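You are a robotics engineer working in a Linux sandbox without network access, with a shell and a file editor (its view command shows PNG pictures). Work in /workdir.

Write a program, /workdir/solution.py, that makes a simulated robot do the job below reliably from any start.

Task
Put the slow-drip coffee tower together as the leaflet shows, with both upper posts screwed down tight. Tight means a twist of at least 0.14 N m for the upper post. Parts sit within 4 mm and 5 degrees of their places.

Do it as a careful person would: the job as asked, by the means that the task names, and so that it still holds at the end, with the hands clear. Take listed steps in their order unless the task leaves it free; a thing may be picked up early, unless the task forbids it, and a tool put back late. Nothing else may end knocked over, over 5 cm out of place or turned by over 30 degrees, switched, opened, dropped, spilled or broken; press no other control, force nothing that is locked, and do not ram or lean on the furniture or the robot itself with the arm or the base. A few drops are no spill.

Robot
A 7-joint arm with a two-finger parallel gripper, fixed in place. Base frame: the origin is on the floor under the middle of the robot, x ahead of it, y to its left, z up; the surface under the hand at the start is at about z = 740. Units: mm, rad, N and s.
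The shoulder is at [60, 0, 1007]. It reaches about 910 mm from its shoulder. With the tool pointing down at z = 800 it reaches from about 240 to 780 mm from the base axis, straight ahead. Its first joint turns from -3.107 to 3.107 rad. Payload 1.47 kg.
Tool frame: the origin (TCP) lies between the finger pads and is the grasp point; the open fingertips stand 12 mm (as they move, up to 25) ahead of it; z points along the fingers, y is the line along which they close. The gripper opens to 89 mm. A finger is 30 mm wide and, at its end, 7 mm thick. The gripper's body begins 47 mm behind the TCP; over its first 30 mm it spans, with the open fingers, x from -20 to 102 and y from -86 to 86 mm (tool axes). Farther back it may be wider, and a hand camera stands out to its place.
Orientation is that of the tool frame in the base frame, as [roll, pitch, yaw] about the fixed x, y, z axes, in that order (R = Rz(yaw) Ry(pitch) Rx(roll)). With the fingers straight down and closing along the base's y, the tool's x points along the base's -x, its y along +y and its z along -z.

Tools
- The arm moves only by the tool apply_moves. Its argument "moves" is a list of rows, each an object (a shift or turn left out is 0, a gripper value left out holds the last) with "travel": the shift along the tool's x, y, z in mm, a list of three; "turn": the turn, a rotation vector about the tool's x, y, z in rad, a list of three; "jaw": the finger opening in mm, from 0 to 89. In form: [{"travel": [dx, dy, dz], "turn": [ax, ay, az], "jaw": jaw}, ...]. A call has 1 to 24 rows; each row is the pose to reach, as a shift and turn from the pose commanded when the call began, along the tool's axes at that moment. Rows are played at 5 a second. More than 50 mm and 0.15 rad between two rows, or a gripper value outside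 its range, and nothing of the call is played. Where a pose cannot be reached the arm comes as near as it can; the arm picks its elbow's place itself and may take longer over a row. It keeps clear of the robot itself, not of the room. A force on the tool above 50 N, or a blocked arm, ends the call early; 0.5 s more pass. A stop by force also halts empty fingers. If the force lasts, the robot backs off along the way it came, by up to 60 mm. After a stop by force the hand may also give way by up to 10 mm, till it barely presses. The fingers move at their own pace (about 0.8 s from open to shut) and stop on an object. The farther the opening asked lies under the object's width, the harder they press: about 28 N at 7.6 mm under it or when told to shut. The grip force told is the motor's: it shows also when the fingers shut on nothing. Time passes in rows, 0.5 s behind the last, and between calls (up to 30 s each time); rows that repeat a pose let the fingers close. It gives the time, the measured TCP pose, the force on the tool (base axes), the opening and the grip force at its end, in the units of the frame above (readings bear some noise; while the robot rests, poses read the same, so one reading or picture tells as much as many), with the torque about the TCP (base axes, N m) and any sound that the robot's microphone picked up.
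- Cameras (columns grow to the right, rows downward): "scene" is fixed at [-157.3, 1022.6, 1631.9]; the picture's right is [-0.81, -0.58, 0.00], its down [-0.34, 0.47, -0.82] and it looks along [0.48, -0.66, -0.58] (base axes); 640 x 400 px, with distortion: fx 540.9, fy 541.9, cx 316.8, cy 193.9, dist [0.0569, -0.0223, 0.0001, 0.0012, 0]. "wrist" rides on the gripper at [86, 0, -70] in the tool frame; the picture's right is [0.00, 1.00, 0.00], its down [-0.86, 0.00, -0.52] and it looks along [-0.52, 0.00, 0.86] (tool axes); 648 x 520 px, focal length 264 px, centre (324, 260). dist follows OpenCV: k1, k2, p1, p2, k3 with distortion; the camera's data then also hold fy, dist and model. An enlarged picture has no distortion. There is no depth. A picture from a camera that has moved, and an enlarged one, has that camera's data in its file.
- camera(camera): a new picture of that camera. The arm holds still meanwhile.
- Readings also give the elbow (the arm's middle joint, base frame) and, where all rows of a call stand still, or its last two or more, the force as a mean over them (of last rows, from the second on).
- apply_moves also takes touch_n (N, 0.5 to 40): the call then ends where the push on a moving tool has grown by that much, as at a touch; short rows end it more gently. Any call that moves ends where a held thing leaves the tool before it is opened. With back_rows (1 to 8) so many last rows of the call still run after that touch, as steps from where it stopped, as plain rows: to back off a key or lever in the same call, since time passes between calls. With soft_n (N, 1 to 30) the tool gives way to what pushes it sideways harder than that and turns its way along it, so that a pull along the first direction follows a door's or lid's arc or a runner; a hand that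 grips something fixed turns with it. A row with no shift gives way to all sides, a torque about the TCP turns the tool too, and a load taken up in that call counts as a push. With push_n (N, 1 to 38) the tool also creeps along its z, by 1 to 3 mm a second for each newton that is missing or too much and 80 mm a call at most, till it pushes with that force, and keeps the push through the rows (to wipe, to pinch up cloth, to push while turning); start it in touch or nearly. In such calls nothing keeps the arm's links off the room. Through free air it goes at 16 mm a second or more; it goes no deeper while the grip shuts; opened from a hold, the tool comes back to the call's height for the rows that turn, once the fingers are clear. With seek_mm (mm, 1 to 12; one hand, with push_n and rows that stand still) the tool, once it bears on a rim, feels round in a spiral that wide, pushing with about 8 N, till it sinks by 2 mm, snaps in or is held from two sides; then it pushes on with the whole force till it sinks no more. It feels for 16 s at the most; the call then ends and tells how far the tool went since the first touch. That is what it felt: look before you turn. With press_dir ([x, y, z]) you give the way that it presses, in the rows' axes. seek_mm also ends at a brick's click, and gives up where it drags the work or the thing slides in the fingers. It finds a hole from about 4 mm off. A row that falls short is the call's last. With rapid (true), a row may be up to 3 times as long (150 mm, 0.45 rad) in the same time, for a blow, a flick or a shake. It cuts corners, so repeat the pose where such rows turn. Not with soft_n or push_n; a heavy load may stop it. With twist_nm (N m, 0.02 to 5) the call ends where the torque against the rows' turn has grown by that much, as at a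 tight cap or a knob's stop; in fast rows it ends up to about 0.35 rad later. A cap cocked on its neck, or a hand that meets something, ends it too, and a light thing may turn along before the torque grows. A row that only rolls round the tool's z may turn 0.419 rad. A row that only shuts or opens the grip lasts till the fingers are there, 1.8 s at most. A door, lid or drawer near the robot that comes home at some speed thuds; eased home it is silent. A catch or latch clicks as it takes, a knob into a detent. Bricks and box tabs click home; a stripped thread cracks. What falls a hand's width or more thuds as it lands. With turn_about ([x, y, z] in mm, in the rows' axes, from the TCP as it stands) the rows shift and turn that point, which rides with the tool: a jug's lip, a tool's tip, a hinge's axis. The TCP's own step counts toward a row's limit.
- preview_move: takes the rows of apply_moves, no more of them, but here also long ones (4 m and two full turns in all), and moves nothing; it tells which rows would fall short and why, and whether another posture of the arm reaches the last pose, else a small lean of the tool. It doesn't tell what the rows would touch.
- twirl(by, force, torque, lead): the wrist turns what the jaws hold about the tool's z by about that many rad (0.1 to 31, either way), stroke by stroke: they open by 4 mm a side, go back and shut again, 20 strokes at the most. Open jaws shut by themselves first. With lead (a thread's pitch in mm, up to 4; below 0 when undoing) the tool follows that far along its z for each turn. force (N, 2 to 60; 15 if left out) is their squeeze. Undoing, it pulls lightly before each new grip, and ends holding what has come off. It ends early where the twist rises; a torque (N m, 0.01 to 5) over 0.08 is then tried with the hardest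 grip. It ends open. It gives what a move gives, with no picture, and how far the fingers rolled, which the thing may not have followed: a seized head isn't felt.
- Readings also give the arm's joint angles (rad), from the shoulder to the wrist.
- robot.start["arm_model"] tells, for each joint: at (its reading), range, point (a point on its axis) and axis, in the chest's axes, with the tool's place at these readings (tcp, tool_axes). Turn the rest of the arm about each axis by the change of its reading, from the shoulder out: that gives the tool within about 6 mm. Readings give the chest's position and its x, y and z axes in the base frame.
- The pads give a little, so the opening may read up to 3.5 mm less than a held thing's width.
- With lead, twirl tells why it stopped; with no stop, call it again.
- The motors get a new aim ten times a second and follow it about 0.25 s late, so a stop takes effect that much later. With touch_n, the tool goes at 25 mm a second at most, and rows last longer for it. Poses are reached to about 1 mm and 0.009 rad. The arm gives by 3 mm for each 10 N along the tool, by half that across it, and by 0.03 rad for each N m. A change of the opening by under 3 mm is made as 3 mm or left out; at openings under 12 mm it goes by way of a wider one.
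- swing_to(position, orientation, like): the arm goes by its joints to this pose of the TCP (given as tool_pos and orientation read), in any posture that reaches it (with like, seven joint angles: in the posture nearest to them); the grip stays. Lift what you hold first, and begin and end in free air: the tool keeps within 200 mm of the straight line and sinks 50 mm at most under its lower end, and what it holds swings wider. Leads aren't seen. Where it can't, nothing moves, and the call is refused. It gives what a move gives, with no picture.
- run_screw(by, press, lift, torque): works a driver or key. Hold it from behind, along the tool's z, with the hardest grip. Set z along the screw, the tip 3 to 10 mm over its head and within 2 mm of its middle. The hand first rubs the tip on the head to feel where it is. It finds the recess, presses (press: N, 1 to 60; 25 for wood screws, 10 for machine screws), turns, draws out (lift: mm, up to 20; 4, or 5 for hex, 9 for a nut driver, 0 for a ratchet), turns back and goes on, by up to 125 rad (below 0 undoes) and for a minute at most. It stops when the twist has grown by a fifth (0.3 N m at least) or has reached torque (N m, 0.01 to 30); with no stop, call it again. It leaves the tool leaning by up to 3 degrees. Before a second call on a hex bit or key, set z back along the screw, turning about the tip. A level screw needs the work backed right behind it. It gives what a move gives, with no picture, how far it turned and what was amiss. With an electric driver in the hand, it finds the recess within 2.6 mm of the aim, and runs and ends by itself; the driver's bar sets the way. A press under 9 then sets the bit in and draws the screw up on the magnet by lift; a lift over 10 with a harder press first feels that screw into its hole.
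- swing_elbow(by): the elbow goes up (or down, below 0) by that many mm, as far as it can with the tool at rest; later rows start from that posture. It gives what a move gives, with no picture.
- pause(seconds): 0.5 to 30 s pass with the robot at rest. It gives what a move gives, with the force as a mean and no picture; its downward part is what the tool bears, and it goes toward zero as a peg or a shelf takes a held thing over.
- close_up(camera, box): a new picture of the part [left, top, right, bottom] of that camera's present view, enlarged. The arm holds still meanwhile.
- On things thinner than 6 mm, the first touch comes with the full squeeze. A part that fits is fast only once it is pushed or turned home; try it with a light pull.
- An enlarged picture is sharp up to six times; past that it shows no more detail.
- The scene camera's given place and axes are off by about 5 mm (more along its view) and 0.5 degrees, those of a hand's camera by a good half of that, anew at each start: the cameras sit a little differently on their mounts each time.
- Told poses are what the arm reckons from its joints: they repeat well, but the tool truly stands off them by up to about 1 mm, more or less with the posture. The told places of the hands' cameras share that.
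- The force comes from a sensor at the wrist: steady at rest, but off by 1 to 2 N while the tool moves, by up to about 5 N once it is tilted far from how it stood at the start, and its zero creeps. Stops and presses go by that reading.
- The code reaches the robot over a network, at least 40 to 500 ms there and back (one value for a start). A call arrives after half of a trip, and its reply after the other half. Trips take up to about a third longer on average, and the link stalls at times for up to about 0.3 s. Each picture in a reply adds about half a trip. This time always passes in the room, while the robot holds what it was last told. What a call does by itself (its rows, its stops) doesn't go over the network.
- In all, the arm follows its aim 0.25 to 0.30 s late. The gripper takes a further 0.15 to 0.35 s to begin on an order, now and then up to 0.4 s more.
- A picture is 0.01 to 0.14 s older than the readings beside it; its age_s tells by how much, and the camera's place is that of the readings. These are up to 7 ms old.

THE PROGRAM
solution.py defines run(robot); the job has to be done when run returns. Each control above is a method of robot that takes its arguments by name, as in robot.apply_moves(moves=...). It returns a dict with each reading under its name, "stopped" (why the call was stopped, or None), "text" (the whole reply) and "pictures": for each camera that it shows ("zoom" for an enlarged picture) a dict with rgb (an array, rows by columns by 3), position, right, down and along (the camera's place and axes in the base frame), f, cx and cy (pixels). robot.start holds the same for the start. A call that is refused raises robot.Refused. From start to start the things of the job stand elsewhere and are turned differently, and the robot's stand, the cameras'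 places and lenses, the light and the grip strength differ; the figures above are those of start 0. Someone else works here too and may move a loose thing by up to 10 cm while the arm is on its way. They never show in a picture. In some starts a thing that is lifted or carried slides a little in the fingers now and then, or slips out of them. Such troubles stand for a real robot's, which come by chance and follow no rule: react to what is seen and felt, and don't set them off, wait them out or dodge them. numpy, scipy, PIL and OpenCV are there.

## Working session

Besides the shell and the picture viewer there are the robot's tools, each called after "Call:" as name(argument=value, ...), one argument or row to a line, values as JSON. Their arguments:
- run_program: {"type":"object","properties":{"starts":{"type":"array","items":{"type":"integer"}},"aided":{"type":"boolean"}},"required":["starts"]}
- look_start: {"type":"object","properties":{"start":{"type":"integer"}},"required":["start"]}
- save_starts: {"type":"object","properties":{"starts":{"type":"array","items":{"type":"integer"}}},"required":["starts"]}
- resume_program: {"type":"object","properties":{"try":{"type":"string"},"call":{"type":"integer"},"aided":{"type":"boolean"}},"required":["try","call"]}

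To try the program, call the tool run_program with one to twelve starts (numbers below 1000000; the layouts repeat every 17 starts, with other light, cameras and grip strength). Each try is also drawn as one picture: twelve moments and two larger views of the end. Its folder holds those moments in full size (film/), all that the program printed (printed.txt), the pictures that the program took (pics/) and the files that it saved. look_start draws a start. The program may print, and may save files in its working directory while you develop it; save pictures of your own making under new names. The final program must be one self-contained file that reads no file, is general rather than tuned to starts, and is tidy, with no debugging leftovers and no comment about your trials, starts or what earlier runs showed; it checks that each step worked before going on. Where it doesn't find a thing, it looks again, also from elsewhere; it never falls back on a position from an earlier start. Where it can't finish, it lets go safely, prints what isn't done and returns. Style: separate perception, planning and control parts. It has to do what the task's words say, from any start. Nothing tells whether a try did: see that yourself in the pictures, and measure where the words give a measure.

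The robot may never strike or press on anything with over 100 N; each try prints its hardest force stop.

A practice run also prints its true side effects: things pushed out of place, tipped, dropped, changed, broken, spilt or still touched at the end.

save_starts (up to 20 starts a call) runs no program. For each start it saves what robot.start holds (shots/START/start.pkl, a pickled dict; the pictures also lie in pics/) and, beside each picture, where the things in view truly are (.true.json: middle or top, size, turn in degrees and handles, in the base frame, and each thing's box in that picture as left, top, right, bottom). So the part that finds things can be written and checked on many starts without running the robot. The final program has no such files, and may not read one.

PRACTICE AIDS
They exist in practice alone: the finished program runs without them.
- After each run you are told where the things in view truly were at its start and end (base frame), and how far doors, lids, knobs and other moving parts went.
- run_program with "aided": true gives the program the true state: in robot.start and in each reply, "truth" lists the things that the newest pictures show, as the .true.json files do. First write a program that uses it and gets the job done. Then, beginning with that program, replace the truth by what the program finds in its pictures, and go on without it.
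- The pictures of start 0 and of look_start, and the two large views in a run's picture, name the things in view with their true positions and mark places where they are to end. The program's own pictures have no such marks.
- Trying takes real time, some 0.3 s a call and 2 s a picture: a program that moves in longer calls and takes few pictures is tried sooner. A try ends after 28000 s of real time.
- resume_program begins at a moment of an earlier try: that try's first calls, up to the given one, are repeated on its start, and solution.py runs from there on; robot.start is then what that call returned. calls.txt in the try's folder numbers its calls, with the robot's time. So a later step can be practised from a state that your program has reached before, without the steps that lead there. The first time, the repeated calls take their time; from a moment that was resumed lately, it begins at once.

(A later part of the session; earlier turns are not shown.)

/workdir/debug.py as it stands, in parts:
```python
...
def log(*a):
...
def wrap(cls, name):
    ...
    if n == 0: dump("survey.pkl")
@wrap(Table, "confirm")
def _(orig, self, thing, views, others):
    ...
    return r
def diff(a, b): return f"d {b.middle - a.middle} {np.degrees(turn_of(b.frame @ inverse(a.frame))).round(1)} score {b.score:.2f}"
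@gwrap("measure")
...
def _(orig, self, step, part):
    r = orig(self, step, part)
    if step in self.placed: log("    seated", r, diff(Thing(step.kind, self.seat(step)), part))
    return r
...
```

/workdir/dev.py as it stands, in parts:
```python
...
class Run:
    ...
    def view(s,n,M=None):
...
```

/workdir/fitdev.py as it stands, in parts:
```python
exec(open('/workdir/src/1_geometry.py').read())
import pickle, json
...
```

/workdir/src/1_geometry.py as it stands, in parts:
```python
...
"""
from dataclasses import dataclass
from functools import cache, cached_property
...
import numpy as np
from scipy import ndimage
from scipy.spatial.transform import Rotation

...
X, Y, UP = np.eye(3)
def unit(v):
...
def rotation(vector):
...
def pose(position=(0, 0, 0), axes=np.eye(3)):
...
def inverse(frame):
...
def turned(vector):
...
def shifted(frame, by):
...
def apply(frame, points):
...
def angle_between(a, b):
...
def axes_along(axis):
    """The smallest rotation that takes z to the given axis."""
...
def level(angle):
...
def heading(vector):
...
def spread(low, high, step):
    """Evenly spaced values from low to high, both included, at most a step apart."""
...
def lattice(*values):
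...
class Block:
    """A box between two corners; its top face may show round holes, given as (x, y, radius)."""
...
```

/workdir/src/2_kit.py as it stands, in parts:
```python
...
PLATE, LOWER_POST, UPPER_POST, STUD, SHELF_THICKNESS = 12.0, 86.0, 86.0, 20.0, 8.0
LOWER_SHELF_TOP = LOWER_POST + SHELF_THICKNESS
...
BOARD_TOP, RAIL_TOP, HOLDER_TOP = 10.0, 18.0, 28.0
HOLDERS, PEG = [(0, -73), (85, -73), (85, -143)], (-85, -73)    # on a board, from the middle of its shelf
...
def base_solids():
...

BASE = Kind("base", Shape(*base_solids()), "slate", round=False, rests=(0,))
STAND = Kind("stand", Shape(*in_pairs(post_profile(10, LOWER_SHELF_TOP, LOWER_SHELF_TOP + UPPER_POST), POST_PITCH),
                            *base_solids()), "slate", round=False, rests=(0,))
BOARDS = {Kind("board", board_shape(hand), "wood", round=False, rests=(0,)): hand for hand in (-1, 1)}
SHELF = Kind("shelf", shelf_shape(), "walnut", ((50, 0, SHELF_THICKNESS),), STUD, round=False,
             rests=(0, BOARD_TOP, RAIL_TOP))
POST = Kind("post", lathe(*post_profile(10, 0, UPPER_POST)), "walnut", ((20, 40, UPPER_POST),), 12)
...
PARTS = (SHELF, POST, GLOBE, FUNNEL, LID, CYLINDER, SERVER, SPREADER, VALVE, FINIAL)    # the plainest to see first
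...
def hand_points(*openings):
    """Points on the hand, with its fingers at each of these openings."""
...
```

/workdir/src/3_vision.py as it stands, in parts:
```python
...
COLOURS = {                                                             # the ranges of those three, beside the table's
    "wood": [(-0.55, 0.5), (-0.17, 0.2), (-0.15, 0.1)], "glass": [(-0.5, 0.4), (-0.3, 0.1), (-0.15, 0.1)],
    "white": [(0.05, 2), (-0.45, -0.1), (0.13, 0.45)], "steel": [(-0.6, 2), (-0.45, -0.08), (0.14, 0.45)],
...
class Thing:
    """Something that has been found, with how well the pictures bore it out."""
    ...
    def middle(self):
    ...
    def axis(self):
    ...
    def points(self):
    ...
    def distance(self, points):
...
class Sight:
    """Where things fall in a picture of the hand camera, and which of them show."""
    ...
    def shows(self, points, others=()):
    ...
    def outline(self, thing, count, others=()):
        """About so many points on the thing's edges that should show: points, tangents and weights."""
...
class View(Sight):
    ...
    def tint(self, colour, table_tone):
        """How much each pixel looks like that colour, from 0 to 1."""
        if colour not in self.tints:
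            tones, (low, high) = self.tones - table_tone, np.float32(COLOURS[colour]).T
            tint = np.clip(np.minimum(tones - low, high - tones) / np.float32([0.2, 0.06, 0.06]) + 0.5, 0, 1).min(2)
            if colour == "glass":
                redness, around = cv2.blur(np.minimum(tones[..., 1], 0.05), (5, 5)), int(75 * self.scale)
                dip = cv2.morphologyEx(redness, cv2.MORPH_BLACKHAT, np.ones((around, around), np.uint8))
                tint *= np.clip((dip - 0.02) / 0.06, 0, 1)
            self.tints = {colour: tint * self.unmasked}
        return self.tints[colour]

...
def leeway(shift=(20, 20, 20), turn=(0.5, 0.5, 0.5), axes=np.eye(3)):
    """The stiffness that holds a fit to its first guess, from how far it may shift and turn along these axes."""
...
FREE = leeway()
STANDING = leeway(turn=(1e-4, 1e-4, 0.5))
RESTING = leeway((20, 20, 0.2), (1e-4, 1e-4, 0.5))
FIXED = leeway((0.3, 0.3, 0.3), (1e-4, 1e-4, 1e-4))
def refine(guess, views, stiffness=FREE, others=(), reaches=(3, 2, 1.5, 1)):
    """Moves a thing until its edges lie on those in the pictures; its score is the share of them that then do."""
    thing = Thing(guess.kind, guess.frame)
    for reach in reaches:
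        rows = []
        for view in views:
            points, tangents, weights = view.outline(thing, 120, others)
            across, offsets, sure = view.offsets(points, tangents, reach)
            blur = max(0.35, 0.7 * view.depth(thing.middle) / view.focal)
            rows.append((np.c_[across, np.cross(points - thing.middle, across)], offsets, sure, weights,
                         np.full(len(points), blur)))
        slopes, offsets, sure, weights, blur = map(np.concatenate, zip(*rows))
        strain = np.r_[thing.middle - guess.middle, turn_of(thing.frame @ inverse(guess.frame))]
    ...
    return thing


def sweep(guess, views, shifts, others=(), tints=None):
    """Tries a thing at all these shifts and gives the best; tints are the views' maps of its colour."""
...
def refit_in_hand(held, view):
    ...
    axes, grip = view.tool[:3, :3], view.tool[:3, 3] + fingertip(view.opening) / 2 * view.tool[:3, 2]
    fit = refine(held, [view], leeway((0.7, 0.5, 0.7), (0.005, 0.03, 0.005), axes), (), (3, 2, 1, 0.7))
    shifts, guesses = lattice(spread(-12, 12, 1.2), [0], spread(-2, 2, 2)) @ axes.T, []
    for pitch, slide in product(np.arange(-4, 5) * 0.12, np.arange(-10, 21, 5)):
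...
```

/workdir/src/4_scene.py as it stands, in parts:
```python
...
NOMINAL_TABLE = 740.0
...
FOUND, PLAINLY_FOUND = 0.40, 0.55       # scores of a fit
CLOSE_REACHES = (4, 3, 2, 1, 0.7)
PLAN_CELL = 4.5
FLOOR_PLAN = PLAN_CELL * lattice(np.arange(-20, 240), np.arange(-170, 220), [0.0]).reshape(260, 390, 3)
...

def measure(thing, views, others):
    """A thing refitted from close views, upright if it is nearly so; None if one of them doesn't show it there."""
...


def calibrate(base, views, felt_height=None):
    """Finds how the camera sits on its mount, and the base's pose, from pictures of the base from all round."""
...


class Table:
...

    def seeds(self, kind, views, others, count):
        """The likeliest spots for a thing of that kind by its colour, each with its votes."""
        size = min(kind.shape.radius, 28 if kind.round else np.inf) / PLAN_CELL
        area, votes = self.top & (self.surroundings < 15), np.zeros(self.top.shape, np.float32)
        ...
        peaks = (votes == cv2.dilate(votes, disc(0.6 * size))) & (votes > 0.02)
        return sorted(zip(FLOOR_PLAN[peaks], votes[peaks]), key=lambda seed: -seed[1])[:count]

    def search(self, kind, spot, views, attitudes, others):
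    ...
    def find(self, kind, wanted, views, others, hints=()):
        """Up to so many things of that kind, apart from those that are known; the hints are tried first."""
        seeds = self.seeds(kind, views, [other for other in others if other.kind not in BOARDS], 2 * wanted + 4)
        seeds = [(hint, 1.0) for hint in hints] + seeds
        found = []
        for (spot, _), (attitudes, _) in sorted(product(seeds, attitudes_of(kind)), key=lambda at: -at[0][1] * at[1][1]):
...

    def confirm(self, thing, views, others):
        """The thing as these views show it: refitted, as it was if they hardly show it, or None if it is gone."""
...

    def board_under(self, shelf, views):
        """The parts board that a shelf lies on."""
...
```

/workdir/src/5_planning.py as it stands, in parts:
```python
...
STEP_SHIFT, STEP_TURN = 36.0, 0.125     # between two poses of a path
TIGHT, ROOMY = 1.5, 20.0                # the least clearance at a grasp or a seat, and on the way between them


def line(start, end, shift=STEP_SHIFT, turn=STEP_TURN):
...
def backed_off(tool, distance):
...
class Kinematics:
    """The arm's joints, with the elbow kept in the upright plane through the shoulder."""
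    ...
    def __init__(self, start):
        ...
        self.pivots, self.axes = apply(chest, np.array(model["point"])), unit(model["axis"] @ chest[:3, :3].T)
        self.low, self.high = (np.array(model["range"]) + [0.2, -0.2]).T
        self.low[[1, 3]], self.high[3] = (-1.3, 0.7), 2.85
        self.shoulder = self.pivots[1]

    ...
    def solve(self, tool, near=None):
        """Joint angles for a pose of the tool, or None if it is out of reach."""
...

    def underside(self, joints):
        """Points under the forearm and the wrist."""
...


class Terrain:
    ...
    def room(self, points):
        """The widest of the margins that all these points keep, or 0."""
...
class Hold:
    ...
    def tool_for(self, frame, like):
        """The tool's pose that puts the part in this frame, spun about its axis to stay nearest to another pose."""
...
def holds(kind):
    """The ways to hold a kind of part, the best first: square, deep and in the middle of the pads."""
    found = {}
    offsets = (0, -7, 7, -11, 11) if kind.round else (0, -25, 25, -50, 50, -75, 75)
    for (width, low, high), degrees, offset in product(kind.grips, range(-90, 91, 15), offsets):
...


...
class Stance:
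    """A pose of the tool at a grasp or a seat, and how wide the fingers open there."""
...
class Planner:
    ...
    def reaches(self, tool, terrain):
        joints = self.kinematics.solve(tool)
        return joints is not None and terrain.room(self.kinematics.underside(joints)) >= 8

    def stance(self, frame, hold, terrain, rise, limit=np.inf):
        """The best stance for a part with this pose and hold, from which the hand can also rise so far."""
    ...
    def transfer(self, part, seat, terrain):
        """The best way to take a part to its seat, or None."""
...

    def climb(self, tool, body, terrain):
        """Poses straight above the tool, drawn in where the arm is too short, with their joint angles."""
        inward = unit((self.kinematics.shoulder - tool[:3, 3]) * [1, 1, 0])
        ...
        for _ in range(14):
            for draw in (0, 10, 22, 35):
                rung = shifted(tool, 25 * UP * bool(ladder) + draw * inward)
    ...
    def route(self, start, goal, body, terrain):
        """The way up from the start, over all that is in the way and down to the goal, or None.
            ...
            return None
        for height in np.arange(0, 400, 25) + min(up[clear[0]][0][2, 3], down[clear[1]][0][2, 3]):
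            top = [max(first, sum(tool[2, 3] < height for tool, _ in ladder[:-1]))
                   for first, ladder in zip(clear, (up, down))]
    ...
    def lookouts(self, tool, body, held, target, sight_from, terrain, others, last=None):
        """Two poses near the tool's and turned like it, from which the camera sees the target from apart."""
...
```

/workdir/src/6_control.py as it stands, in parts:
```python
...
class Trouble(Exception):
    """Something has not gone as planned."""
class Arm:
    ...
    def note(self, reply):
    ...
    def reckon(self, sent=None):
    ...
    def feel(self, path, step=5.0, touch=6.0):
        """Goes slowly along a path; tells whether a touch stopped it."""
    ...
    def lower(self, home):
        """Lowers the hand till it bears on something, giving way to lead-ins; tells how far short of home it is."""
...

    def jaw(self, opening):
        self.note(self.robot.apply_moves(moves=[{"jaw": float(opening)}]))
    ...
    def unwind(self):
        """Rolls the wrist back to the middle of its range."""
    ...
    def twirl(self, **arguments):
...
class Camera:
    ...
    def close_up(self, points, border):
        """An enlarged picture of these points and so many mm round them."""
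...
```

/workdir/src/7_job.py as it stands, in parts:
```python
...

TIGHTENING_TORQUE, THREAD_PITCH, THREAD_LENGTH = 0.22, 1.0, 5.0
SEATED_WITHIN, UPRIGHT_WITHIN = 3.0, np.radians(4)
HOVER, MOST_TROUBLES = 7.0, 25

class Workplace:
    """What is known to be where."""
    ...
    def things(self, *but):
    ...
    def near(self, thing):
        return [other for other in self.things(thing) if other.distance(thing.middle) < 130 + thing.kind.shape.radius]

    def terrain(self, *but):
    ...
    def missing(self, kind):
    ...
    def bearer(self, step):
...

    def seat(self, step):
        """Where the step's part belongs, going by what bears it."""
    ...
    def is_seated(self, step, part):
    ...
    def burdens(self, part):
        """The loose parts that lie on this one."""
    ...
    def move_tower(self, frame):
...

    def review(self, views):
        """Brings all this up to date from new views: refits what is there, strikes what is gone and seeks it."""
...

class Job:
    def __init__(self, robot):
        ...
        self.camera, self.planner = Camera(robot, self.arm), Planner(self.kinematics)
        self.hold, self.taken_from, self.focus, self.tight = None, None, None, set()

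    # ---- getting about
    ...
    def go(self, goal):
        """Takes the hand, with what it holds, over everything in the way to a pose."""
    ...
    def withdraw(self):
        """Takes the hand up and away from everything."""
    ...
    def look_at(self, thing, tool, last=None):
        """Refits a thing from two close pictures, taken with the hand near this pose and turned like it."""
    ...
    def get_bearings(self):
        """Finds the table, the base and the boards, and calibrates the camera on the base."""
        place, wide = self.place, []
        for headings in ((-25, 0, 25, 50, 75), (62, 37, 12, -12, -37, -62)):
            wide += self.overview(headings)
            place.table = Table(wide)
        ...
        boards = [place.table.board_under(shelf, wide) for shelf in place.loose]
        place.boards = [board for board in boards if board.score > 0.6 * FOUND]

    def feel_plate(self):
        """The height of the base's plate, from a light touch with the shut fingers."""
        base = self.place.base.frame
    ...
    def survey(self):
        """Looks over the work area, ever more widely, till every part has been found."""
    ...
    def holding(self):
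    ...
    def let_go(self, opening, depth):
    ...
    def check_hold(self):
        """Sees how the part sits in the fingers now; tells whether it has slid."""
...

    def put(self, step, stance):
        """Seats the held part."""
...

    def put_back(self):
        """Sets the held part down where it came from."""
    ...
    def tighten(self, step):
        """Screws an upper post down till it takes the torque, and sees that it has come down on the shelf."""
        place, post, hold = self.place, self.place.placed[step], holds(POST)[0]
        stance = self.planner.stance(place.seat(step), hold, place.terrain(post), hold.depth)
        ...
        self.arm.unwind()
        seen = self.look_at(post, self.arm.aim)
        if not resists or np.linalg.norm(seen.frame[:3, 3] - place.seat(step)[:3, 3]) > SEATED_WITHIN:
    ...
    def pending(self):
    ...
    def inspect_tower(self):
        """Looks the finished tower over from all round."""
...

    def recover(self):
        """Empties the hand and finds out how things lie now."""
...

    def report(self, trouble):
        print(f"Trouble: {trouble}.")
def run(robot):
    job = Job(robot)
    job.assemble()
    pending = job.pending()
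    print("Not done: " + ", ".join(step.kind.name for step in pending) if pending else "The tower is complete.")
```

```bash
cd /workdir && grep -E "confirm|review" runs/013_start1/log.txt | cut -c1-120 | sed -n '4,22p'; grep -E "confirm|review" runs/013_start2/log.txt | cut -c1-120 | sed -n '9,22p'; tail -22 runs/013_start7/log.txt | head -0; grep -B6 -m1 TROUBLE runs/013_start7/log.txt | cut -c1-200
```

```text
[865 206 c360]     confirm funnel [444.1 487.3 798.8] tilt 0.0 score 0.00 -> [0.12 0.54 0.83] 0.71
[865 206 c360]     confirm shelf [412.  457.  830.1] tilt 0.0 score 0.00 -> [-0.75 -0.51 -0.73] 0.80
[865 206 c360]     confirm post [490.6 527.2 887.1] tilt 0.0 score 0.00 -> [ 0.45  1.12 -0.29] 0.60
[865 206 c360] review 4 views 119-122 base [411.01 456.29 740.1 ] mount [-0.38  0.8   1.88] missing []
[921 212 c387]     confirm server [377.3 425.9 774.3] tilt 0.0 score 0.00 -> [ 0.82  0.43 -1.97] 0.42
[921 212 c387]     confirm server [443.8 487.3 774.7] tilt 0.0 score 0.00 -> [-0.13  0.66 -2.94] 0.45
[921 212 c387]     confirm funnel [377.6 426.2 798.9] tilt 0.0 score 0.00 -> [0.59 0.2  0.48] 0.69
[921 212 c387]     confirm funnel [444.  488.1 800.1] tilt 0.0 score 0.00 -> [ 0.13 -0.14 -0.45] 0.64
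[921 212 c387]     confirm shelf [411.  456.7 829.8] tilt 0.0 score 0.00 -> [ 0.23  0.04 -0.36] 0.85
[921 212 c387]     confirm post [330.4 384.7 885.5] tilt 0.0 score 0.00 -> [-0.33 -0.46 -0.12] 0.72
[921 212 c387]     confirm post [490.7 528.7 887.3] tilt 0.0 score 0.00 -> [ 0.5   0.02 -1.53] 0.60
[921 212 c387] review 6 views 123-134 base [410.81 456.56 740.54] mount [-0.38  0.8   1.88] missing []
[989 223 c416]     confirm server [378.1 426.5 772.1] tilt 0.0 score 0.00 -> [ 0.46 -0.81 -0.63] 0.43
[989 223 c416]     confirm funnel [378.1 426.6 799.1] tilt 0.0 score 0.00 -> [-0.09 -0.09 -0.  ] 0.71
[989 223 c416]     confirm shelf [411.2 456.9 829.2] tilt 0.0 score 0.00 -> [-0.1  -0.03  0.26] 0.82
[989 223 c416]     confirm post [330.1 384.4 885.1] tilt 0.0 score 0.00 -> [ 0.21 -0.31  0.29] 0.73
[989 223 c416]     confirm post [491.2 528.8 885.5] tilt 0.0 score 0.00 -> [-0.29 -0.27 -0.71] 0.60
[989 223 c416] review 8 views 135-146 base [410.81 456.7  740.32] mount [-0.38  0.8   1.88] missing []
[1062 236 c445]     confirm shelf [411.1 456.8 829.5] tilt 0.0 score 0.00 -> [ 0.05  0.05 -0.18] 0.81
[1079 112 c385]     confirm funnel [648.8 156.  799.9] tilt 0.0 score 0.00 -> [ 0.85  1.2  -0.87] 0.71
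[1079 112 c385]     confirm shelf [607.6 176.7 829.7] tilt 0.0 score 0.00 -> [0.05 0.06 0.14] 0.81
[1079 112 c385]     confirm post [511.9 226.3 885. ] tilt 0.0 score 0.00 -> [-0.56 -0.03  0.83] 0.78
[1079 112 c385]     confirm cylinder [648.6 156.7 851.9] tilt 0.0 score 0.00 -> [0.05 0.3  0.04] 0.59
[1079 112 c385]     confirm cylinder [568.3 196.9 851.8] tilt 0.0 score 0.00 -> [-0.05  0.09  0.06] 0.57
[1079 112 c385]     confirm spreader [649.7 156.9 886.1] tilt 0.0 score 0.00 -> [0.18 0.16 0.86] 0.61
[1079 113 c385]     confirm spreader [567.8 196.8 886.7] tilt 0.0 score 0.00 -> [-0.04  0.07  0.18] 0.64
[1079 113 c385] review 4 views 109-120 base [607.74 177.19 740.64] mount [-0.68 -3.42  4.27] missing []
[1144 123 c411]     confirm server [648.9 156.3 773.8] tilt 0.0 score 0.00 -> [-0.12  0.18  0.32] 0.45
[1144 123 c411]     confirm funnel [649.5 157.2 798.5] tilt 0.0 score 0.00 -> [-0.27 -0.26  1.03] 0.71
[1144 123 c411]     confirm shelf [607.5 176.7 829.3] tilt 0.0 score 0.00 -> [0.01 0.11 0.06] 0.79
[1144 123 c411]     confirm post [511.1 226.2 885.3] tilt 0.0 score 0.00 -> [-0.04 -0.08  0.61] 0.75
[1144 123 c411]     confirm cylinder [648.5 157.  851.4] tilt 0.0 score 0.00 -> [-0.01 -0.04  0.25] 0.59
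[1144 123 c411]     confirm cylinder [568.  196.9 851.3] tilt 0.0 score 0.00 -> [-0.01  0.04  0.37] 0.56
[135 186 c61]     new finial [356.7 573.9 752. ] tilt 6.2 score 0.63
[135 186 c61]     new finial [ 397.2 -361.6  752.1] tilt 4.7 score 0.59
[135 186 c61] STEP server -45.0
[135 195 c61]   take server [316.5 -57.5 769.5] tilt 23.6 score 0.52 costs 1.4 0.9 0.5 foot [-3.87  0.   45.54] ax [ 0.26  0.   -0.97]
[182 195 c68]     measure server [24, 25] d [ 0.83  0.17 -0.02] [ 0.5 -0.2  0.1] score 0.70
[189 195 c71]     taken 53.2
[189 195 c71] TROUBLE there is no clear way for the hand [317.2 -40.8 809. ] 53.2
```

```bash
cd /workdir && cat > t19.py <<'EOF'
from dev import *
r=Run('013_start7','survey'); kin=Kinematics(r.start); pl=Planner(kin)
j=Workplace(); j.table,j.base,j.boards,j.loose=r.table,r.base,r.boards,r.loose
part=min(j.loose,key=lambda p:np.linalg.norm(p.middle-[316,-57,769])); step=j.steps[0]
tr=pl.transfer(part,j.seat(step),j.terrain(part)); T=shifted(tr.pick.tool,22*UP); print(T)
body=np.vstack([hand_points(54),tr.hold.points]); ter=j.terrain(part)
for t,q in pl.climb(T,body,ter): print(t[:3,3],q,ter.room(apply(t,body)))
r=Run('013_start2','trouble2'); kin=Kinematics(r.start); pl=Planner(kin)
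j=Workplace(); j.table,j.base,j.boards,j.loose=r.table,r.base,r.boards,r.loose; j.placed=dict(zip(j.steps,r.placed)); step=j.steps[11]
part=[p for p in j.loose if p.kind is SHELF][0]; ter=j.terrain(part); print(part.frame)
for h in holds(SHELF):
    if h.fits and h.frame[2,3]>15:
        a=pl.stance(part.frame,h,ter,22); b=pl.stance(j.seat(step),h,ter,32)
        if a or b: print(h.frame[:3,3].round(),h.frame[:3,2].round(1),bool(a),bool(b),end=' | ')
EOF
python3 t19.py | cut -c1-1800
```

```text
[[ -0.01  -1.    -0.   316.62]
 [ -0.78   0.01  -0.62 -41.11]
 [  0.62  -0.    -0.78 808.86]
 [  0.     0.     0.     1.  ]]
[316.62 -41.11 808.86] [ 0.29 -0.21  0.    2.85 -0.84  0.93  2.53] 13.0
[316.62 -41.11 833.86] [ 0.31 -0.31  0.    2.85 -0.78  1.    2.45] 20.0
[316.62 -41.11 858.86] [ 0.33 -0.39  0.    2.83 -0.73  1.09  2.38] 20.0
[316.62 -41.11 883.86] [ 0.34 -0.47  0.    2.81 -0.69  1.17  2.32] 20.0
[316.62 -41.11 908.86] [ 0.36 -0.53  0.    2.78 -0.66  1.25  2.27] 20.0
[316.62 -41.11 933.86] [ 0.37 -0.58  0.    2.74 -0.64  1.33  2.22] 20.0
[316.62 -41.11 958.86] [ 0.38 -0.62  0.    2.69 -0.62  1.4   2.18] 20.0
[316.62 -41.11 983.86] [ 0.4  -0.65  0.    2.64 -0.61  1.47  2.14] 20.0
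[ 316.62  -41.11 1008.86] [ 0.41 -0.67  0.    2.58 -0.61  1.54  2.1 ] 20.0
[ 316.62  -41.11 1033.86] [ 0.42 -0.68  0.    2.52 -0.61  1.6   2.07] 20.0
[ 316.62  -41.11 1058.86] [ 0.43 -0.68  0.    2.46 -0.61  1.66  2.04] 20.0
[ 316.62  -41.11 1083.86] [ 0.43 -0.68  0.    2.39 -0.61  1.72  2.01] 20.0
[ 316.62  -41.11 1108.86] [ 0.44 -0.67  0.    2.31 -0.61  1.78  1.98] 20.0
[ 316.62  -41.11 1133.86] [ 0.45 -0.65  0.    2.24 -0.62  1.84  1.95] 20.0
[[  0.    -1.    -0.   710.76]
 [  1.     0.    -0.   449.63]
 [  0.    -0.     1.   758.93]
 [  0.     0.     0.     1.  ]]
[-0.  0. 20.] [ 0.  0. -1.] False True | [-0.  0. 18.] [ 0.  0. -1.] False True | [-0.  0. 17.] [ 0.  0. -1.] False True | [-0.  0. 22.] [ 0.  0. -1.] False True | [-1.  0. 18.] [ 0.3  0.  -1. ] False True | [-1.  0. 16.] [ 0.3  0.  -1. ] False True | [ 1.  0. 18.] [-0.3  0.  -1. ] False True | [ 1.  0. 16.] [-0.3  0.  -1. ] False True | [-1.  0. 20.] [ 0.3  0.  -1. ] False True | [ 1.  0. 20.] [-0.3  0.  -1. ] False True | [-0.  0. 24.] [ 0.  0. -1.] False True | [-1.  0. 22.] [ 0.3  0.  -1. ] False True | [ 1.  0. 22.] [-0.3  0.  -1. ] False True | [-2.  0. 16.] [ 0.5  0.  -0.9] False True | [-2.  0. 18.] [ 0.5  0.  -0.9] False True | [ 1.  0. 18.] [-0.5  0.  -0.9] False True | [25.  0. 20.] [ 0.  0. -1.] False True | [25.  0. 18.] [ 0.  0. -1.] False True | [25.  0. 17.] [ 0.  0. -1.] False True | [-25.   0.  20.] [ 0.  0. -1.] False True | [-25.   0.  18.] [ 0.  0. -1.] False True | [-25.   0.  17.] [ 0.  0. -1.] False True | [25.  0. 22.] [ 0.  0. -1.] False True | [-25.   0.  22.] [ 0.  0. -1.] False True | [-2.  0. 20.] [ 0.5  0.  -0.9] False True | [ 1.  0. 20.] [-0.5  0.  -0.9] False True | [-2.  0. 19.] [ 0.5  0.  -0.9] False True | [ 2.  0. 19.] [-0.5  0.  -0.9] False True | [-1.  0. 24.] [ 0.3  0.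  -1. ] False True | [ 1.  0. 24.] [-0.3  0.  -1. ] False True | [-23.   0.  23.] [-0.3  0.  -1. ] False True | [-23.   0.  17.] [-0.3  0.  -1. ] False True | [23.  0. 23.] [ 0.3  0.  -1. ] False True | [23.  0. 17.] [ 0.3  0.  -1. ] False True | [23.  0. 24.] [ 0.3  0.  -1. ] False True | [23.  0. 21.] [ 0.3  0.  -1. ] False True | [-23.   0.  24.] [-0.3  0.  -1. ] False True | [-23.   0.  21.] [-0.3  0.  -1. ] False True | [23.  0. 26.] [ 0.3  0.  -1. ] False True | [-23.   0.  26.] [-0.3  0.  -1. ] False True | [-23.   0.  26.] [-0.3  0.  -1. ] False True | [23. 
```

```bash
cd /workdir && python3 - <<'EOF'
import re
p='src/5_planning.py'; s=open(p).read()
s=s.replace("(0, -25, 25, -50, 50, -75, 75)","range(-100, 101, 25)")
s=s.replace("""        self.low, self.high = (np.array(model["range"]) + [0.2, -0.2]).T
        self.low[[1, 3]], self.high[3] = (-1.3, 0.7), 2.85
""","""        self.low, self.high = (np.array(model["range"]) + [0.1, -0.1]).T
        self.low[[1, 3]], self.high[3] = (-1.4, 0.5), 2.95
""")
s=s.replace("""    def underside(self, joints):""","""    def at_ease(self, tool):
        \"\"\"Joint angles for a pose that the arm reaches with something to spare, or None.\"\"\"
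        joints = self.solve(tool)
        return joints if joints is not None and np.minimum(joints - self.low, self.high - joints).min() > 0.12 else None

    def underside(self, joints):""")
s=s.replace("""        joints = self.kinematics.solve(tool)
        return joints is not None and terrain""","""        joints = self.kinematics.at_ease(tool)
        return joints is not None and terrain""")
s=s.replace("for draw in (0, 10, 22, 35):","for draw in (0, 10, -10, 22, -22, 35):")
s=s.replace("drawn in where the arm is too short","drawn in or out where the arm's reach demands it")
open(p,'w').write(s)
EOF
cat > t19.py <<'EOF'
from dev import *
r=Run('013_start2','trouble2'); kin=Kinematics(r.start); pl=Planner(kin)
j=Workplace(); j.table,j.base,j.boards,j.loose=r.table,r.base,r.boards,r.loose; j.placed=dict(zip(j.steps,r.placed)); step=j.steps[11]
part=[p for p in j.loose if p.kind is SHELF][0]; ter=j.terrain(part); print([(b.frame[:3,3],b.score) for b in j.boards])
from collections import Counter
C=Counter()
for h in holds(SHELF):
    if h.fits:
        for att in (np.eye(4),turned(np.pi*UP)):
            T=part.frame@att@inverse(h.frame); k=(round(T[1,3]/12)*12,round(np.degrees(np.arcsin(T[1,2]))))
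            if k[0]<420 and k[1]>=0 and T[:3,0][1]>0:
                q=kin.at_ease(T); C[k,'ik',q is not None,'room',ter.room(apply(T,hand_points(50,57)))>0, q is not None and ter.room(kin.underside(q))>=8, kin.at_ease(backed_off(T,h.depth)) is not None]+=1
for k in sorted(C): 
    if k[2]: print(k,C[k])
print(pl.transfer(part,j.seat(step),ter))
EOF
python3 t19.py | cut -c1-300 | head -50
```

```text
[(array([709.78, 450.55, 739.86]), 0.44658668370852556), (array([ 709.3 , -151.2 ,  740.18]), 0.44379312307844077)]
((336, 30), 'ik', True, 'room', False, True, True) 3
((336, 30), 'ik', True, 'room', True, True, True) 1
((336, 45), 'ik', True, 'room', False, False, True) 8
((336, 60), 'ik', True, 'room', False, False, True) 8
((336, 75), 'ik', True, 'room', False, False, True) 8
((336, 90), 'ik', True, 'room', False, False, True) 8
((348, 15), 'ik', True, 'room', False, True, True) 8
((348, 30), 'ik', True, 'room', False, True, True) 6
((348, 45), 'ik', True, 'room', False, False, True) 2
((348, 60), 'ik', True, 'room', False, False, True) 2
((348, 75), 'ik', True, 'room', False, False, True) 2
((348, 90), 'ik', True, 'room', False, False, True) 2
((360, 30), 'ik', True, 'room', False, True, True) 2
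((360, 45), 'ik', True, 'room', False, False, True) 5
((360, 45), 'ik', True, 'room', False, True, True) 1
((360, 60), 'ik', True, 'room', False, False, True) 8
((360, 75), 'ik', True, 'room', False, False, True) 8
((360, 90), 'ik', True, 'room', False, False, True) 8
((372, 15), 'ik', True, 'room', False, True, True) 10
((372, 30), 'ik', True, 'room', False, True, True) 6
((372, 45), 'ik', True, 'room', False, False, True) 4
((372, 60), 'ik', True, 'room', False, False, True) 2
((384, 45), 'ik', True, 'room', False, True, True) 6
((384, 60), 'ik', True, 'room', False, False, True) 8
((396, 30), 'ik', True, 'room', False, False, True) 1
((396, 30), 'ik', True, 'room', False, True, True) 9
((396, 45), 'ik', True, 'room', False, True, True) 4
((408, 45), 'ik', True, 'room', False, False, True) 6
Transfer(hold=Hold(kind=Kind(name='shelf', shape=<dev.Shape object at 0x7f013f7a9cd0>, colour='walnut', grips=((50, 0, 8.0),), entry=20.0, round=False, spout=False, rests=(0, 10.0, 18.0)), frame=array([[-0.87,  0.  ,  0.5 , 84.1 ],
       [ 0.  ,  1.  ,  0.  ,  0.  ],
       [-0.5 ,  0.  , -0.87, 73.45],
       [ 0.  ,  0.  ,  0.  ,  1.  ]]), width=50, cost=np.float64(4.749419598836191)), pick=Stance(tool=array([[  0.  ,   1.  ,   0.  , 710.68],
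       [  0.87,  -0.  ,   0.5 , 340.07],
       [  0.5 ,   0.  ,  -0.87, 780.49],
       [  0.  ,   0.  ,   0.  ,   1.  ]]), opening=62, cost=np.float64(3.684393697594866)), place=Stance(tool=array([[  0.77,  -0.45,   0.45, 509.75],
       [ -0.39,  -0.89,  -0.23, 226.74],
       [  0.5 ,   0.  ,  -0.87, 942.63],
       [  0.  ,   0.  ,   0.  ,   1.  ]]), opening=62, cost=np.float64(0.9278166774157489)))
```

```bash
cd /workdir && cat > ed.py <<'EOF'
def sub(path, old, new):
    p='/workdir/'+path; s=open(p).read(); assert s.count(old)==1, (path, s.count(old), old[:70]); open(p,'w').write(s.replace(old,new))
def span(path, start, end, new):
    p='/workdir/'+path; s=open(p).read(); assert s.count(start)==1, (path, s.count(start), start); i=s.index(start); j=s.index(end,i) if end else len(s); open(p,'w').write(s[:i]+new+s[j:])
EOF
python3 - <<'EOF'
from ed import *
K,V,S,P,C,J='src/2_kit.py','src/3_vision.py','src/4_scene.py','src/5_planning.py','src/6_control.py','src/7_job.py'
sub(K,"""                            *base_solids()), "slate", round=False, rests=(0,))""",
"""                            Block((-125, -25, LOWER_POST), (125, 25, LOWER_SHELF_TOP)), *base_solids()),
             "slate", round=False, rests=(0,))""")
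# ---- vision
span(V,"""            tint = np.clip(np.minimum(tones - low""","""        return self.tints[colour]""",
"""            tint = np.clip(np.minimum(tones - low, high - tones) / np.float32([0.2, 0.06, 0.06]) + 0.5, 0, 1).min(2)
            self.tints = {colour: tint * self.unmasked}
""")
sub(V,'"glass": [(-0.5, 0.4), (-0.3, 0.1), (-0.15, 0.1)],','"glass": [(-0.5, 0.5), (-0.3, 0.2), (-0.15, 0.12)],')
sub(V,"view.outline(thing, 120, others)","view.outline(thing, 120 if thing.kind.round else 200, others)")
sub(V,"""    fit = refine(held, [view], leeway((0.7, 0.5, 0.7), (0.005, 0.03, 0.005), axes), (), (3, 2, 1, 0.7))
""","""    ray = unit(held.middle - view.eye)
    snug = leeway((0.7, 0.5, 0.05), (0.005, 0.02, 0.005), np.c_[np.cross(axes[:, 1], ray), axes[:, 1], ray])
    fit = refine(held, [view], snug, (), (3, 2, 1, 0.7))
""")
# ---- scene
span(S,"def measure(thing, views, others):","def calibrate(",'''def nearest_views(views, thing, others=()):
    """The four best of the views that show a good part of a thing."""
    views = [view for view in views if view.shows(thing.probes, others).mean() > 0.3]
    return sorted(views, key=lambda view: np.linalg.norm(view.aim - thing.middle))[:4]


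def refit(thing, views, others):
    """A thing refitted near where it was, and upright if it is nearly so."""
    seen = refine(thing, views, FREE if thing.kind.round else STANDING, others, CLOSE_REACHES)
    if seen.axis[2] < np.cos(0.05):
        return seen
    upright = pose(seen.frame[:3, 3], axes_along(seen.axis).T @ seen.frame[:3, :3])
    return refine(Thing(seen.kind, upright), views, STANDING, others, CLOSE_REACHES[-2:])


def measure(thing, views, others):
    """A thing refitted from close views; None if one of them doesn't show it there."""
    if not views:
        return None
    seen = refit(thing, views, others)
    scores = [refine(seen, [view], FIXED, others, (1,)).score for view in views]
    return seen if seen.score > FOUND and min(scores) > 0.6 * FOUND else None


''')
sub(S,'''    def seeds(self, kind, views, others, count):
        """The likeliest spots for a thing of that kind by its colour, each with its votes."""
''','''    def outline_seeds(self, kind, views, others):
        """Spots where the outline of an upright thing of that kind meets edges, each with its votes."""
        area, fits = self.top & (self.surroundings < 15), []
        shifts = lattice(*2 * [spread(-5 * PLAN_CELL, 5 * PLAN_CELL, 2.5)], (0, BOARD_TOP / 2, BOARD_TOP))
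        for spot in FLOOR_PLAN[::10, ::10][area[::10, ::10]]:
            guess = Thing(kind, pose(spot + self.height * UP))
            fits.append(sweep(guess, nearest_views(views, guess), shifts))
        return [(fit.middle * [1, 1, 0], fit.score) for fit in fits
                if fit.score > 0.1 and all(other.distance(fit.middle) > 15 for other in others)]

    def colour_seeds(self, kind, views, others):
        """Spots that have the colour of that kind of thing, each with its votes."""
''')
sub(S,"""        return sorted(zip(FLOOR_PLAN[peaks], votes[peaks]), key=lambda seed: -seed[1])[:count]
""","""        return list(zip(FLOOR_PLAN[peaks], votes[peaks]))
""")
sub(S,"""        seeds = self.seeds(kind, views, [other for other in others if other.kind not in BOARDS], 2 * wanted + 4)
        seeds = [(hint, 1.0) for hint in hints] + seeds
""","""        seeder = self.outline_seeds if kind.colour == "glass" else self.colour_seeds
        seeds = seeder(kind, views, [other for other in others if other.kind not in BOARDS])
        seeds = [(hint, 1.0) for hint in hints] + sorted(seeds, key=lambda seed: -seed[1])[:2 * wanted + 4]
""")
span(S,"    def confirm(self, thing, views, others):","    def board_under(","")
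sub(S,"def calibrate(",'''def confirm(thing, views, others):
    """The thing as these views show it: refitted, as it was if they hardly show it, or None if it is gone."""
    views = nearest_views(views, thing, others)
    if len(views) < 2:
        return thing
    seen = refit(thing, views, others)
    return seen if seen.score > FOUND else None


def calibrate(''')
# ---- planning
sub(P,"range(-100, 101, 25)","(0, -25, 25, -50, 50, -75, 75, -100, 100, -110, 110)")
sub(P,"    def climb(self, tool, body, terrain):",'''    def over_post(self, seat):
        """The pose for turning a post: along its axis, or leaning as little as the arm's reach demands; or None."""
        outward = level(heading(seat[:3, 3] - self.kinematics.shoulder))
        upright = rotation(heading(outward) * UP) @ rotation(np.pi * X)
        tools = (pose(apply(seat, POST_GRIP * UP), rotation(lean * np.cross(outward, UP)) @ upright)
                 for lean in np.radians(np.arange(7)))
        return next((tool for tool in tools if self.kinematics.at_ease(tool) is not None), None)

    def climb(self, tool, body, terrain):''')
sub(P,"""on the way between them
""","""on the way between them
POST_GRIP = 70.0                        # the TCP's height above the shelf as the turning of a post begins
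""")
# ---- control
sub(C,"    def jaw(self, opening):",'''    def seek(self, home, push):
        """Feels round for the hole under the hand and presses down there; tells how far short of home it ends."""
        down = -UP @ self.aim[:3, :3]
        self.note(self.robot.apply_moves(moves=4 * [{}], push_n=push, seek_mm=3.0, press_dir=down.tolist()))
        self.reckon()
        return (self.tool - home)[2, 3]

    def jaw(self, opening):''')
# ---- job
sub(J,"""        return [other for other in self.things(thing) if other.distance(thing.middle) < 130 + thing.kind.shape.radius]
""","""        \"\"\"The things round this one, except those that it is made up of.\"\"\"
        return [other for other in self.things(thing) if other.distance(thing.middle) < 130 + thing.kind.shape.radius
                and not (thing.kind is STAND and np.median(thing.distance(other.probes)) < 2)]
""")
sub(J,"""    def seat(self, step):""","""    def landmark(self, step):
        \"\"\"What to go by in finding the step's seat: its bearer, and with the base the posts once both are on.\"\"\"
        posts = sum(part.kind is POST for part in self.placed.values())
        return Thing(STAND, self.base.frame) if posts == 2 and step.support is None else self.bearer(step)

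    def seat(self, step):""")
span(J,"    def review(self, views):","class Job:",'''    def has_left_its_seat(self, step, views):
        """Whether the views speak plainly against a placed part being where it was put."""
        part = self.placed[step]
        others = self.near(part)
        views = nearest_views(views, part, others)
        if len(views) < 2 or any(later.support is step for later in self.placed):
            return False
        there, seen = refine(part, views, FIXED, others, (2, 1)), refit(part, views, others)
        return there.score < 0.5 * FOUND or (seen.score > there.score + 0.1 and not self.is_seated(step, seen))

    def review(self, views):
        """Brings all this up to date from new views: refits what is there, strikes what is gone and seeks it."""
        base = confirm(self.base, views, self.near(self.base))
        for base in [base] if base else self.table.find(BASE, 1, views, []):
            self.move_tower(base.frame)
        self.boards = [confirm(board, views, self.near(board)) or board for board in self.boards]
        for step in reversed(self.steps):
            if step in self.placed and self.has_left_its_seat(step, views):
                self.loose.append(self.placed.pop(step))
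        seen = {thing: confirm(thing, views, self.near(thing)) for thing in self.loose}
        self.loose = [thing for thing in seen.values() if thing]
        for kind in filter(self.missing, PARTS):
            self.seek(kind, views, [thing for thing in seen if thing.kind is kind and not seen[thing]])
        for step in self.steps:
            if step not in self.placed and step.support in (None, *self.placed):
                for part in [part for part in self.loose if part.kind is step.kind and self.is_seated(step, part)][:1]:
                    self.loose.remove(part)
                    self.placed[step] = Thing(step.kind, self.seat(step))

    def seek(self, kind, views, lost):
        """Looks for the missing parts of a kind, first where the lost ones were."""
        spots = [np.r_[thing.middle[:2], thing.points[:, 2].min()] for thing in lost]
        if kind is POST:
            pegs = [apply(board.frame, np.array([BOARDS[board.kind] * PEG[0], PEG[1], 0])) for board in self.boards]
            spots += [peg for peg in pegs if all(thing.distance(peg + 50 * UP) > 0 for thing in self.loose)]
        found = self.table.find(kind, self.missing(kind), views, self.things(), spots)
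        self.loose += found
        if kind is SHELF and len(self.boards) < 2:
            boards = [self.table.board_under(shelf, views) for shelf in found]
            self.boards += [board for board in boards if board.score > 0.6 * FOUND]


''')
span(J,"    def put(self, step, stance):","    def put_back(self):",'''    def line_up(self, step, stance):
        """Brings the held part over its seat, as both are now seen; gives the stance with the part at home."""
        place, above = self.place, (step.kind.entry + HOVER) * UP
        seen = self.look_at(place.landmark(step), shifted(stance.tool, above))
        if step.support is None:
            place.move_tower(seen.frame)
        place.bearer(step).frame = seen.frame
        for look in range(5):
            if self.check_hold():
                stance = self.planner.stance(place.seat(step), self.hold, place.terrain(), above[2])
                if stance is None:
                    raise Trouble(f"a {step.kind.name} has slid too far in the fingers")
            elif look:
                break
            self.go(shifted(self.hold.tool_for(place.seat(step), stance.tool), above))
        stance = Stance(self.hold.tool_for(place.seat(step), stance.tool), stance.opening, 0)
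        self.arm.feel([shifted(stance.tool, above)])
        return stance

    def put(self, step, stance):
        """Seats the held part, and sees that it sits right."""
        place, allowance = self.place, FELT_WITHIN + THREAD_LENGTH * (step.kind is POST)
        for push in (10.0, 16.0, 25.0):
            stance = self.line_up(step, stance)
            short = self.arm.lower(stance.tool)
            if short > allowance and self.holding():
                short = self.arm.seek(stance.tool, push)
            if short < allowance and self.holding():
                break
            self.arm.feel([shifted(self.arm.aim, (step.kind.entry + HOVER) * UP)], touch=15)
        else:
            raise Trouble(f"a {step.kind.name} does not go into its place")
        part = Thing(step.kind, place.seat(step))
        place.loose.append(part)
        self.focus = part.middle
        self.let_go(stance.opening, self.hold.depth)
        seen = refine(part, [self.camera.close_up(part.points, 12)], RESTING, place.near(part), CLOSE_REACHES)
        if seen.score < FOUND or not place.is_seated(step, seen):
            raise Trouble(f"a {step.kind.name} does not sit right")
        place.loose.remove(part)
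        place.placed[step] = part

''')
sub(J,"SEATED_WITHIN, UPRIGHT_WITHIN = 3.0, np.radians(4)","FELT_WITHIN, SEATED_WITHIN, UPRIGHT_WITHIN = 2.0, 3.0, np.radians(4)")
span(J,"        place, post, hold = self.place, self.place.placed[step], holds(POST)[0]","        seen = self.look_at(post, self.arm.aim)",'''        place, post = self.place, self.place.placed[step]
        tool = self.planner.over_post(place.seat(step))
        if tool is None:
            raise Trouble("a post is too far off to be turned")
        self.focus = post.middle
        self.arm.jaw(POST_OPENING)
        self.go(tool)
        resists = any("twist" in (self.arm.twirl(
            by=31.0, force=15.0, torque=TIGHTENING_TORQUE, lead=THREAD_PITCH)["stopped"] or "") for _ in range(4))
        self.arm.jaw(POST_OPENING)
        self.arm.unwind()
''')
sub(J,"TIGHTENING_TORQUE, THREAD_PITCH, THREAD_LENGTH = 0.22, 1.0, 5.0","TIGHTENING_TORQUE, THREAD_PITCH, THREAD_LENGTH, POST_OPENING = 0.22, 1.0, 5.0, 36.0")
D='debug.py'
span(D,'@wrap(Table, "confirm")','def diff(a, b)','''@wrap(Workplace, "has_left_its_seat")
def _(orig, self, step, views):
    r = orig(self, step, views); part = self.placed[step]; others = self.near(part); vs = nearest_views(views, part, others)
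    if len(vs) > 1 and (r or not JOB[0].pending()): log("    left", r, step.kind.name, step.along, f"there {refine(part, vs, FIXED, others, (2, 1)).score:.2f}", diff(part, refit(part, vs, others)))
    return r
@wrap(Arm, "seek")
def _(orig, self, home, push):
    r = orig(self, home, push); log("    SEEK", push, "to", (self.tool - home)[:3, 3], self.opening); return r
''')
sub(D,'''    if step in self.placed: log("    seated"''','''    if part not in self.loose and step not in self.placed: log("    seated"''')
EOF
grep -n "tints" src/4_scene.py | head; python3 -c "
import re
s=open('/workdir/src/7_job.py').read(); i=s.index('    def tighten'); print(s[i:i+1100])"
```

```text
182:        tints, guesses = [view.tint(kind.colour, self.tone) for view in views], []
188:            guesses.append(sweep(guess, views, shifts, others if len(attitudes) == 1 else (), tints))
    def tighten(self, step):
        """Screws an upper post down till it takes the torque, and sees that it has come down on the shelf."""
        place, post = self.place, self.place.placed[step]
        tool = self.planner.over_post(place.seat(step))
        if tool is None:
            raise Trouble("a post is too far off to be turned")
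        self.focus = post.middle
        self.arm.jaw(POST_OPENING)
        self.go(tool)
        resists = any("twist" in (self.arm.twirl(
            by=31.0, force=15.0, torque=TIGHTENING_TORQUE, lead=THREAD_PITCH)["stopped"] or "") for _ in range(4))
        self.arm.jaw(POST_OPENING)
        self.arm.unwind()
        seen = self.look_at(post, self.arm.aim)
        if not resists or np.linalg.norm(seen.frame[:3, 3] - place.seat(step)[:3, 3]) > SEATED_WITHIN:
            raise Trouble("a post is not screwed down")
        post.frame = seen.frame
        self.tight.add(step)

    # ---- the whole

    def pending(self):
        self.tight &= set(self.place.placed)
        return [step for step in self.place.steps
                if step not in (
```

```bash
cd /workdir && python3 - <<'EOF'
from ed import *
K,V,S,P,C,J='src/2_kit.py','src/3_vision.py','src/4_scene.py','src/5_planning.py','src/6_control.py','src/7_job.py'
sub(P,"POST_GRIP = 70.0","POST_GRIP = 71.0")
sub(J,"self.seek(kind, views,","self.look_for(kind, views,")
sub(J,"def seek(self, kind, views, lost):","def look_for(self, kind, views, lost):")
sub(J,"HOVER, MOST_TROUBLES = 7.0, 25","HOVER = 7.0\nMOST_TRIES = 7                          # at any one step of the leaflet")
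sub(J,"""        self.hold, self.taken_from, self.focus, self.tight = None, None, None, set()
""","""        self.hold, self.taken_from, self.focus = None, None, None
        self.has_bearings, self.tight = False, set()
""")
sub(J,"""        place.boards = [board for board in boards if board.score > 0.6 * FOUND]

    def feel_plate""","""        place.boards = [board for board in boards if board.score > 0.6 * FOUND]
        self.has_bearings = True

    def feel_plate""")
sub(J,"""        place, wide = self.place, []
""","""        place, wide = self.place, []
        place.loose, place.boards = [], []
""")
span(J,"    def recover(self):","    def report(self, trouble):",'''    def empty_hand(self):
        """Sets down whatever is held: where it came from or, failing that, on what is under it."""
        try:
            if self.holding():
                self.put_back()
        except Trouble:
            if self.holding():
                self.arm.feel([shifted(self.arm.aim, -400 * UP)], touch=4)
                self.let_go(self.hold.width + 12, self.hold.depth)
        if self.hold:
            self.hold, self.focus = None, self.arm.tool[:3, 3]

    def take_stock(self):
        """Empties the hand and finds out how things lie now."""
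        self.empty_hand()
        if self.place.base:
            self.withdraw()
        if not self.has_bearings:
            self.get_bearings()
        self.survey()

    def assemble(self):
        """Works through the leaflet, taking stock anew after each trouble."""
        tries, informed = Counter(), False
        while self.pending() and tries[self.pending()[0]] < MOST_TRIES:
            tries[self.pending()[0]] += 1
            try:
                if not informed:
                    self.take_stock()
                informed = True
                for step in self.pending()[:1]:
                    if step not in self.place.placed:
                        self.fit(step)
                    if step.kind is POST:
                        self.tighten(step)
                if not self.pending():
                    self.inspect_tower()
            except (Trouble, self.arm.robot.Refused) as trouble:
                self.report(trouble)
                informed = False

    def finish(self):
        """Leaves the hand empty and clear of everything."""
        try:
            self.empty_hand()
            if self.place.base:
                self.withdraw()
        except (Trouble, self.arm.robot.Refused) as trouble:
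            self.report(trouble)

''')
sub(J,"""    job.assemble()
""","""    job.assemble()
    job.finish()
""")
sub('src/1_geometry.py',"from dataclasses import dataclass","from collections import Counter\nfrom dataclasses import dataclass")
sub('src/1_geometry.py',"from scipy import ndimage\n","")
# crossing height
sub(P,"""        for height in np.arange(0, 400, 25) + min(up[clear[0]][0][2, 3], down[clear[1]][0][2, 3]):
""","""        lowest = min(up[clear[0]][0][2, 3], down[clear[1]][0][2, 3])
        if np.linalg.norm((goal - start)[:2, 3]) > 220:
            lowest = max(lowest, NOMINAL_TABLE + CRUISING_HEIGHT - (body @ start[2, :3]).min())
        for height in np.arange(0, 400, 25) + lowest:
""")
sub(P,"POST_GRIP = 71.0","CRUISING_HEIGHT = 110.0                 # above the table on long ways, in case a thing has been moved there\nPOST_GRIP = 71.0")
EOF
grep -n "ndimage" src/*.py; cat > t13.py <<'EOF'
from dev import *
def check(name,verbose):
    r=Run(name,'before0'); kin=Kinematics(r.start); pl=Planner(kin); t0=time.time()
    j=Workplace(); j.table,j.base,j.boards,j.loose=r.table,r.base,r.boards,r.loose
    j.review([r.view(n) for n in r.views]); out=[f'{name} review {time.time()-t0:.0f}s missing {[k.name for k in PARTS if j.missing(k)]} low '+' '.join(f'{t.kind.name}:{t.score:.2f}' for t in j.loose if t.score<0.5)]
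    def sf(op): return lambda tool: Sight(tool@MOUNT,264,np.array([324,260.]),np.array([648,520]),tool,op)
    for step in j.steps:
        t0=time.time(); seat=j.seat(step); tr=None
        parts=sorted((p for p in j.loose if p.kind is step.kind),key=lambda p:(len(j.burdens(p)),np.linalg.norm(p.middle-seat[:3,3])))
        if not parts: j.placed[step]=Thing(step.kind,seat); continue
        for part in parts:
            tr=pl.transfer(part,seat,j.terrain(part))
            if tr: break
        t1=time.time()
        if tr is None: out.append(f'  NO PLAN {step.kind.name} {part.middle} tilt {np.degrees(angle_between(part.axis,UP)):.0f}')
        else:
            h=tr.hold; T=tr.pick.tool; empty=hand_points(round(tr.pick.opening)); full=np.vstack([hand_points(round(h.width)),h.points])
            L1=pl.lookouts(shifted(T,h.depth*UP),empty,None,part,sf(tr.pick.opening),j.terrain(),j.near(part),backed_off(T,h.depth+12))
            P=tr.place.tool; b=j.landmark(step); H=shifted(P,(step.kind.entry+7)*UP)
            L2=pl.lookouts(H,full,h,b,sf(h.width),j.terrain(part),j.near(b))
            ok=[len(L1)==2,len(L2)==2]
            if all(ok): ok+=[bool(pl.route(L1[0],L1[1],empty,j.terrain())),bool(pl.route(shifted(T,22*UP),L2[0],full,j.terrain(part))),bool(pl.route(L2[0],L2[1],full,j.terrain(part))),bool(pl.route(L2[1],H,full,j.terrain(part)))]
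            if verbose or not all(ok) or tr.cost>6 or t1-t0>12: out.append(f'  {step.kind.name:9} c {h.cost:.1f} {tr.pick.cost:.1f} {tr.place.cost:.1f} tilt {np.degrees(angle_between(part.axis,UP)):.0f} foot {h.frame[:3,3].round()} ax {h.frame[:3,2].round(1)} pz {T[2,2]:.1f} {P[2,2]:.1f} {"" if all(ok) else np.int8(ok)} {t1-t0:.0f}s')
        j.loose.remove(part); j.placed[step]=Thing(step.kind,seat)
        if step.kind is POST:
            T=pl.over_post(seat); post=j.placed[step]; L=[] if T is None else pl.lookouts(T,hand_points(36),None,post,sf(36),j.terrain(),j.near(post))
            if len(L)<2 or T[2,2]>-0.9999 or not pl.route(L[0],T,hand_points(36),j.terrain()): out.append(f'  twirl lean {None if T is None else np.degrees(np.arccos(-T[2,2])).round()} looks {len(L)} route {bool(L and pl.route(L[0],T,hand_points(36),j.terrain()))}')
    return '\n'.join(out)
if __name__=='__main__':
    import multiprocessing as mp
    v='-v' in sys.argv
    with mp.Pool(2) as p:
        for o in p.starmap(check,[(n,v) for n in sys.argv[1:] if n!='-v'],1): print(o)
EOF
time python3 t13.py 013_start{0,1,2,3,4,5,6,7}
```

```text
multiprocessing.pool.RemoteTraceback: 
"""
Traceback (most recent call last):
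  File "/workdir/t13.py", line 5, in check
    j.review([r.view(n) for n in r.views]); out=[f'{name} review {time.time()-t0:.0f}s missing {[k.name for k in PARTS if j.missing(k)]} low '+' '.join(f'{t.kind.name}:{t.score:.2f}' for t in j.loose if t.score<0.5)]
    ~~~~~~~~^^^^^^^^^^^^^^^^^^^^^^^^^^^^^^
  File "/workdir/src/7_job.py", line 87, in review
    self.look_for(kind, views, [thing for thing in seen if thing.kind is kind and not seen[thing]])
    ~~~~~~~~~~~~~^^^^^^^^^^^^^^^^^^^^^^^^^^^^^^^^^^^^^^^^^^^^^^^^^^^^^^^^^^^^^^^^^^^^^^^^^^^^^^^^^^
  File "/workdir/src/7_job.py", line 100, in look_for
    found = self.table.find(kind, self.missing(kind), views, self.things(), spots)
  File "/workdir/src/4_scene.py", line 230, in find
    fit = self.search(kind, spot, views, attitudes, others)
  File "/workdir/src/4_scene.py", line 192, in search
    return best_of([self.judged(self.settled(fit, views, others), views, others) for fit in fits])
  File "/workdir/src/4_scene.py", line 17, in best_of
    return max(things, key=lambda thing: thing.score)
ValueError: max() iterable argument is empty
"""

The above exception was the direct cause of the following exception:

Traceback (most recent call last):
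  File "/workdir/t13.py", line 33, in <module>
    for o in p.starmap(check,[(n,v) for n in sys.argv[1:] if n!='-v'],1): print(o)
             ~~~~~~~~~^^^^^^^^^^^^^^^^^^^^^^^^^^^^^^^^^^^^^^^^^^^^^^^^^^
ValueError: max() iterable argument is empty

real	6m44.461s
user	11m45.098s
sys	0m1.098s
```

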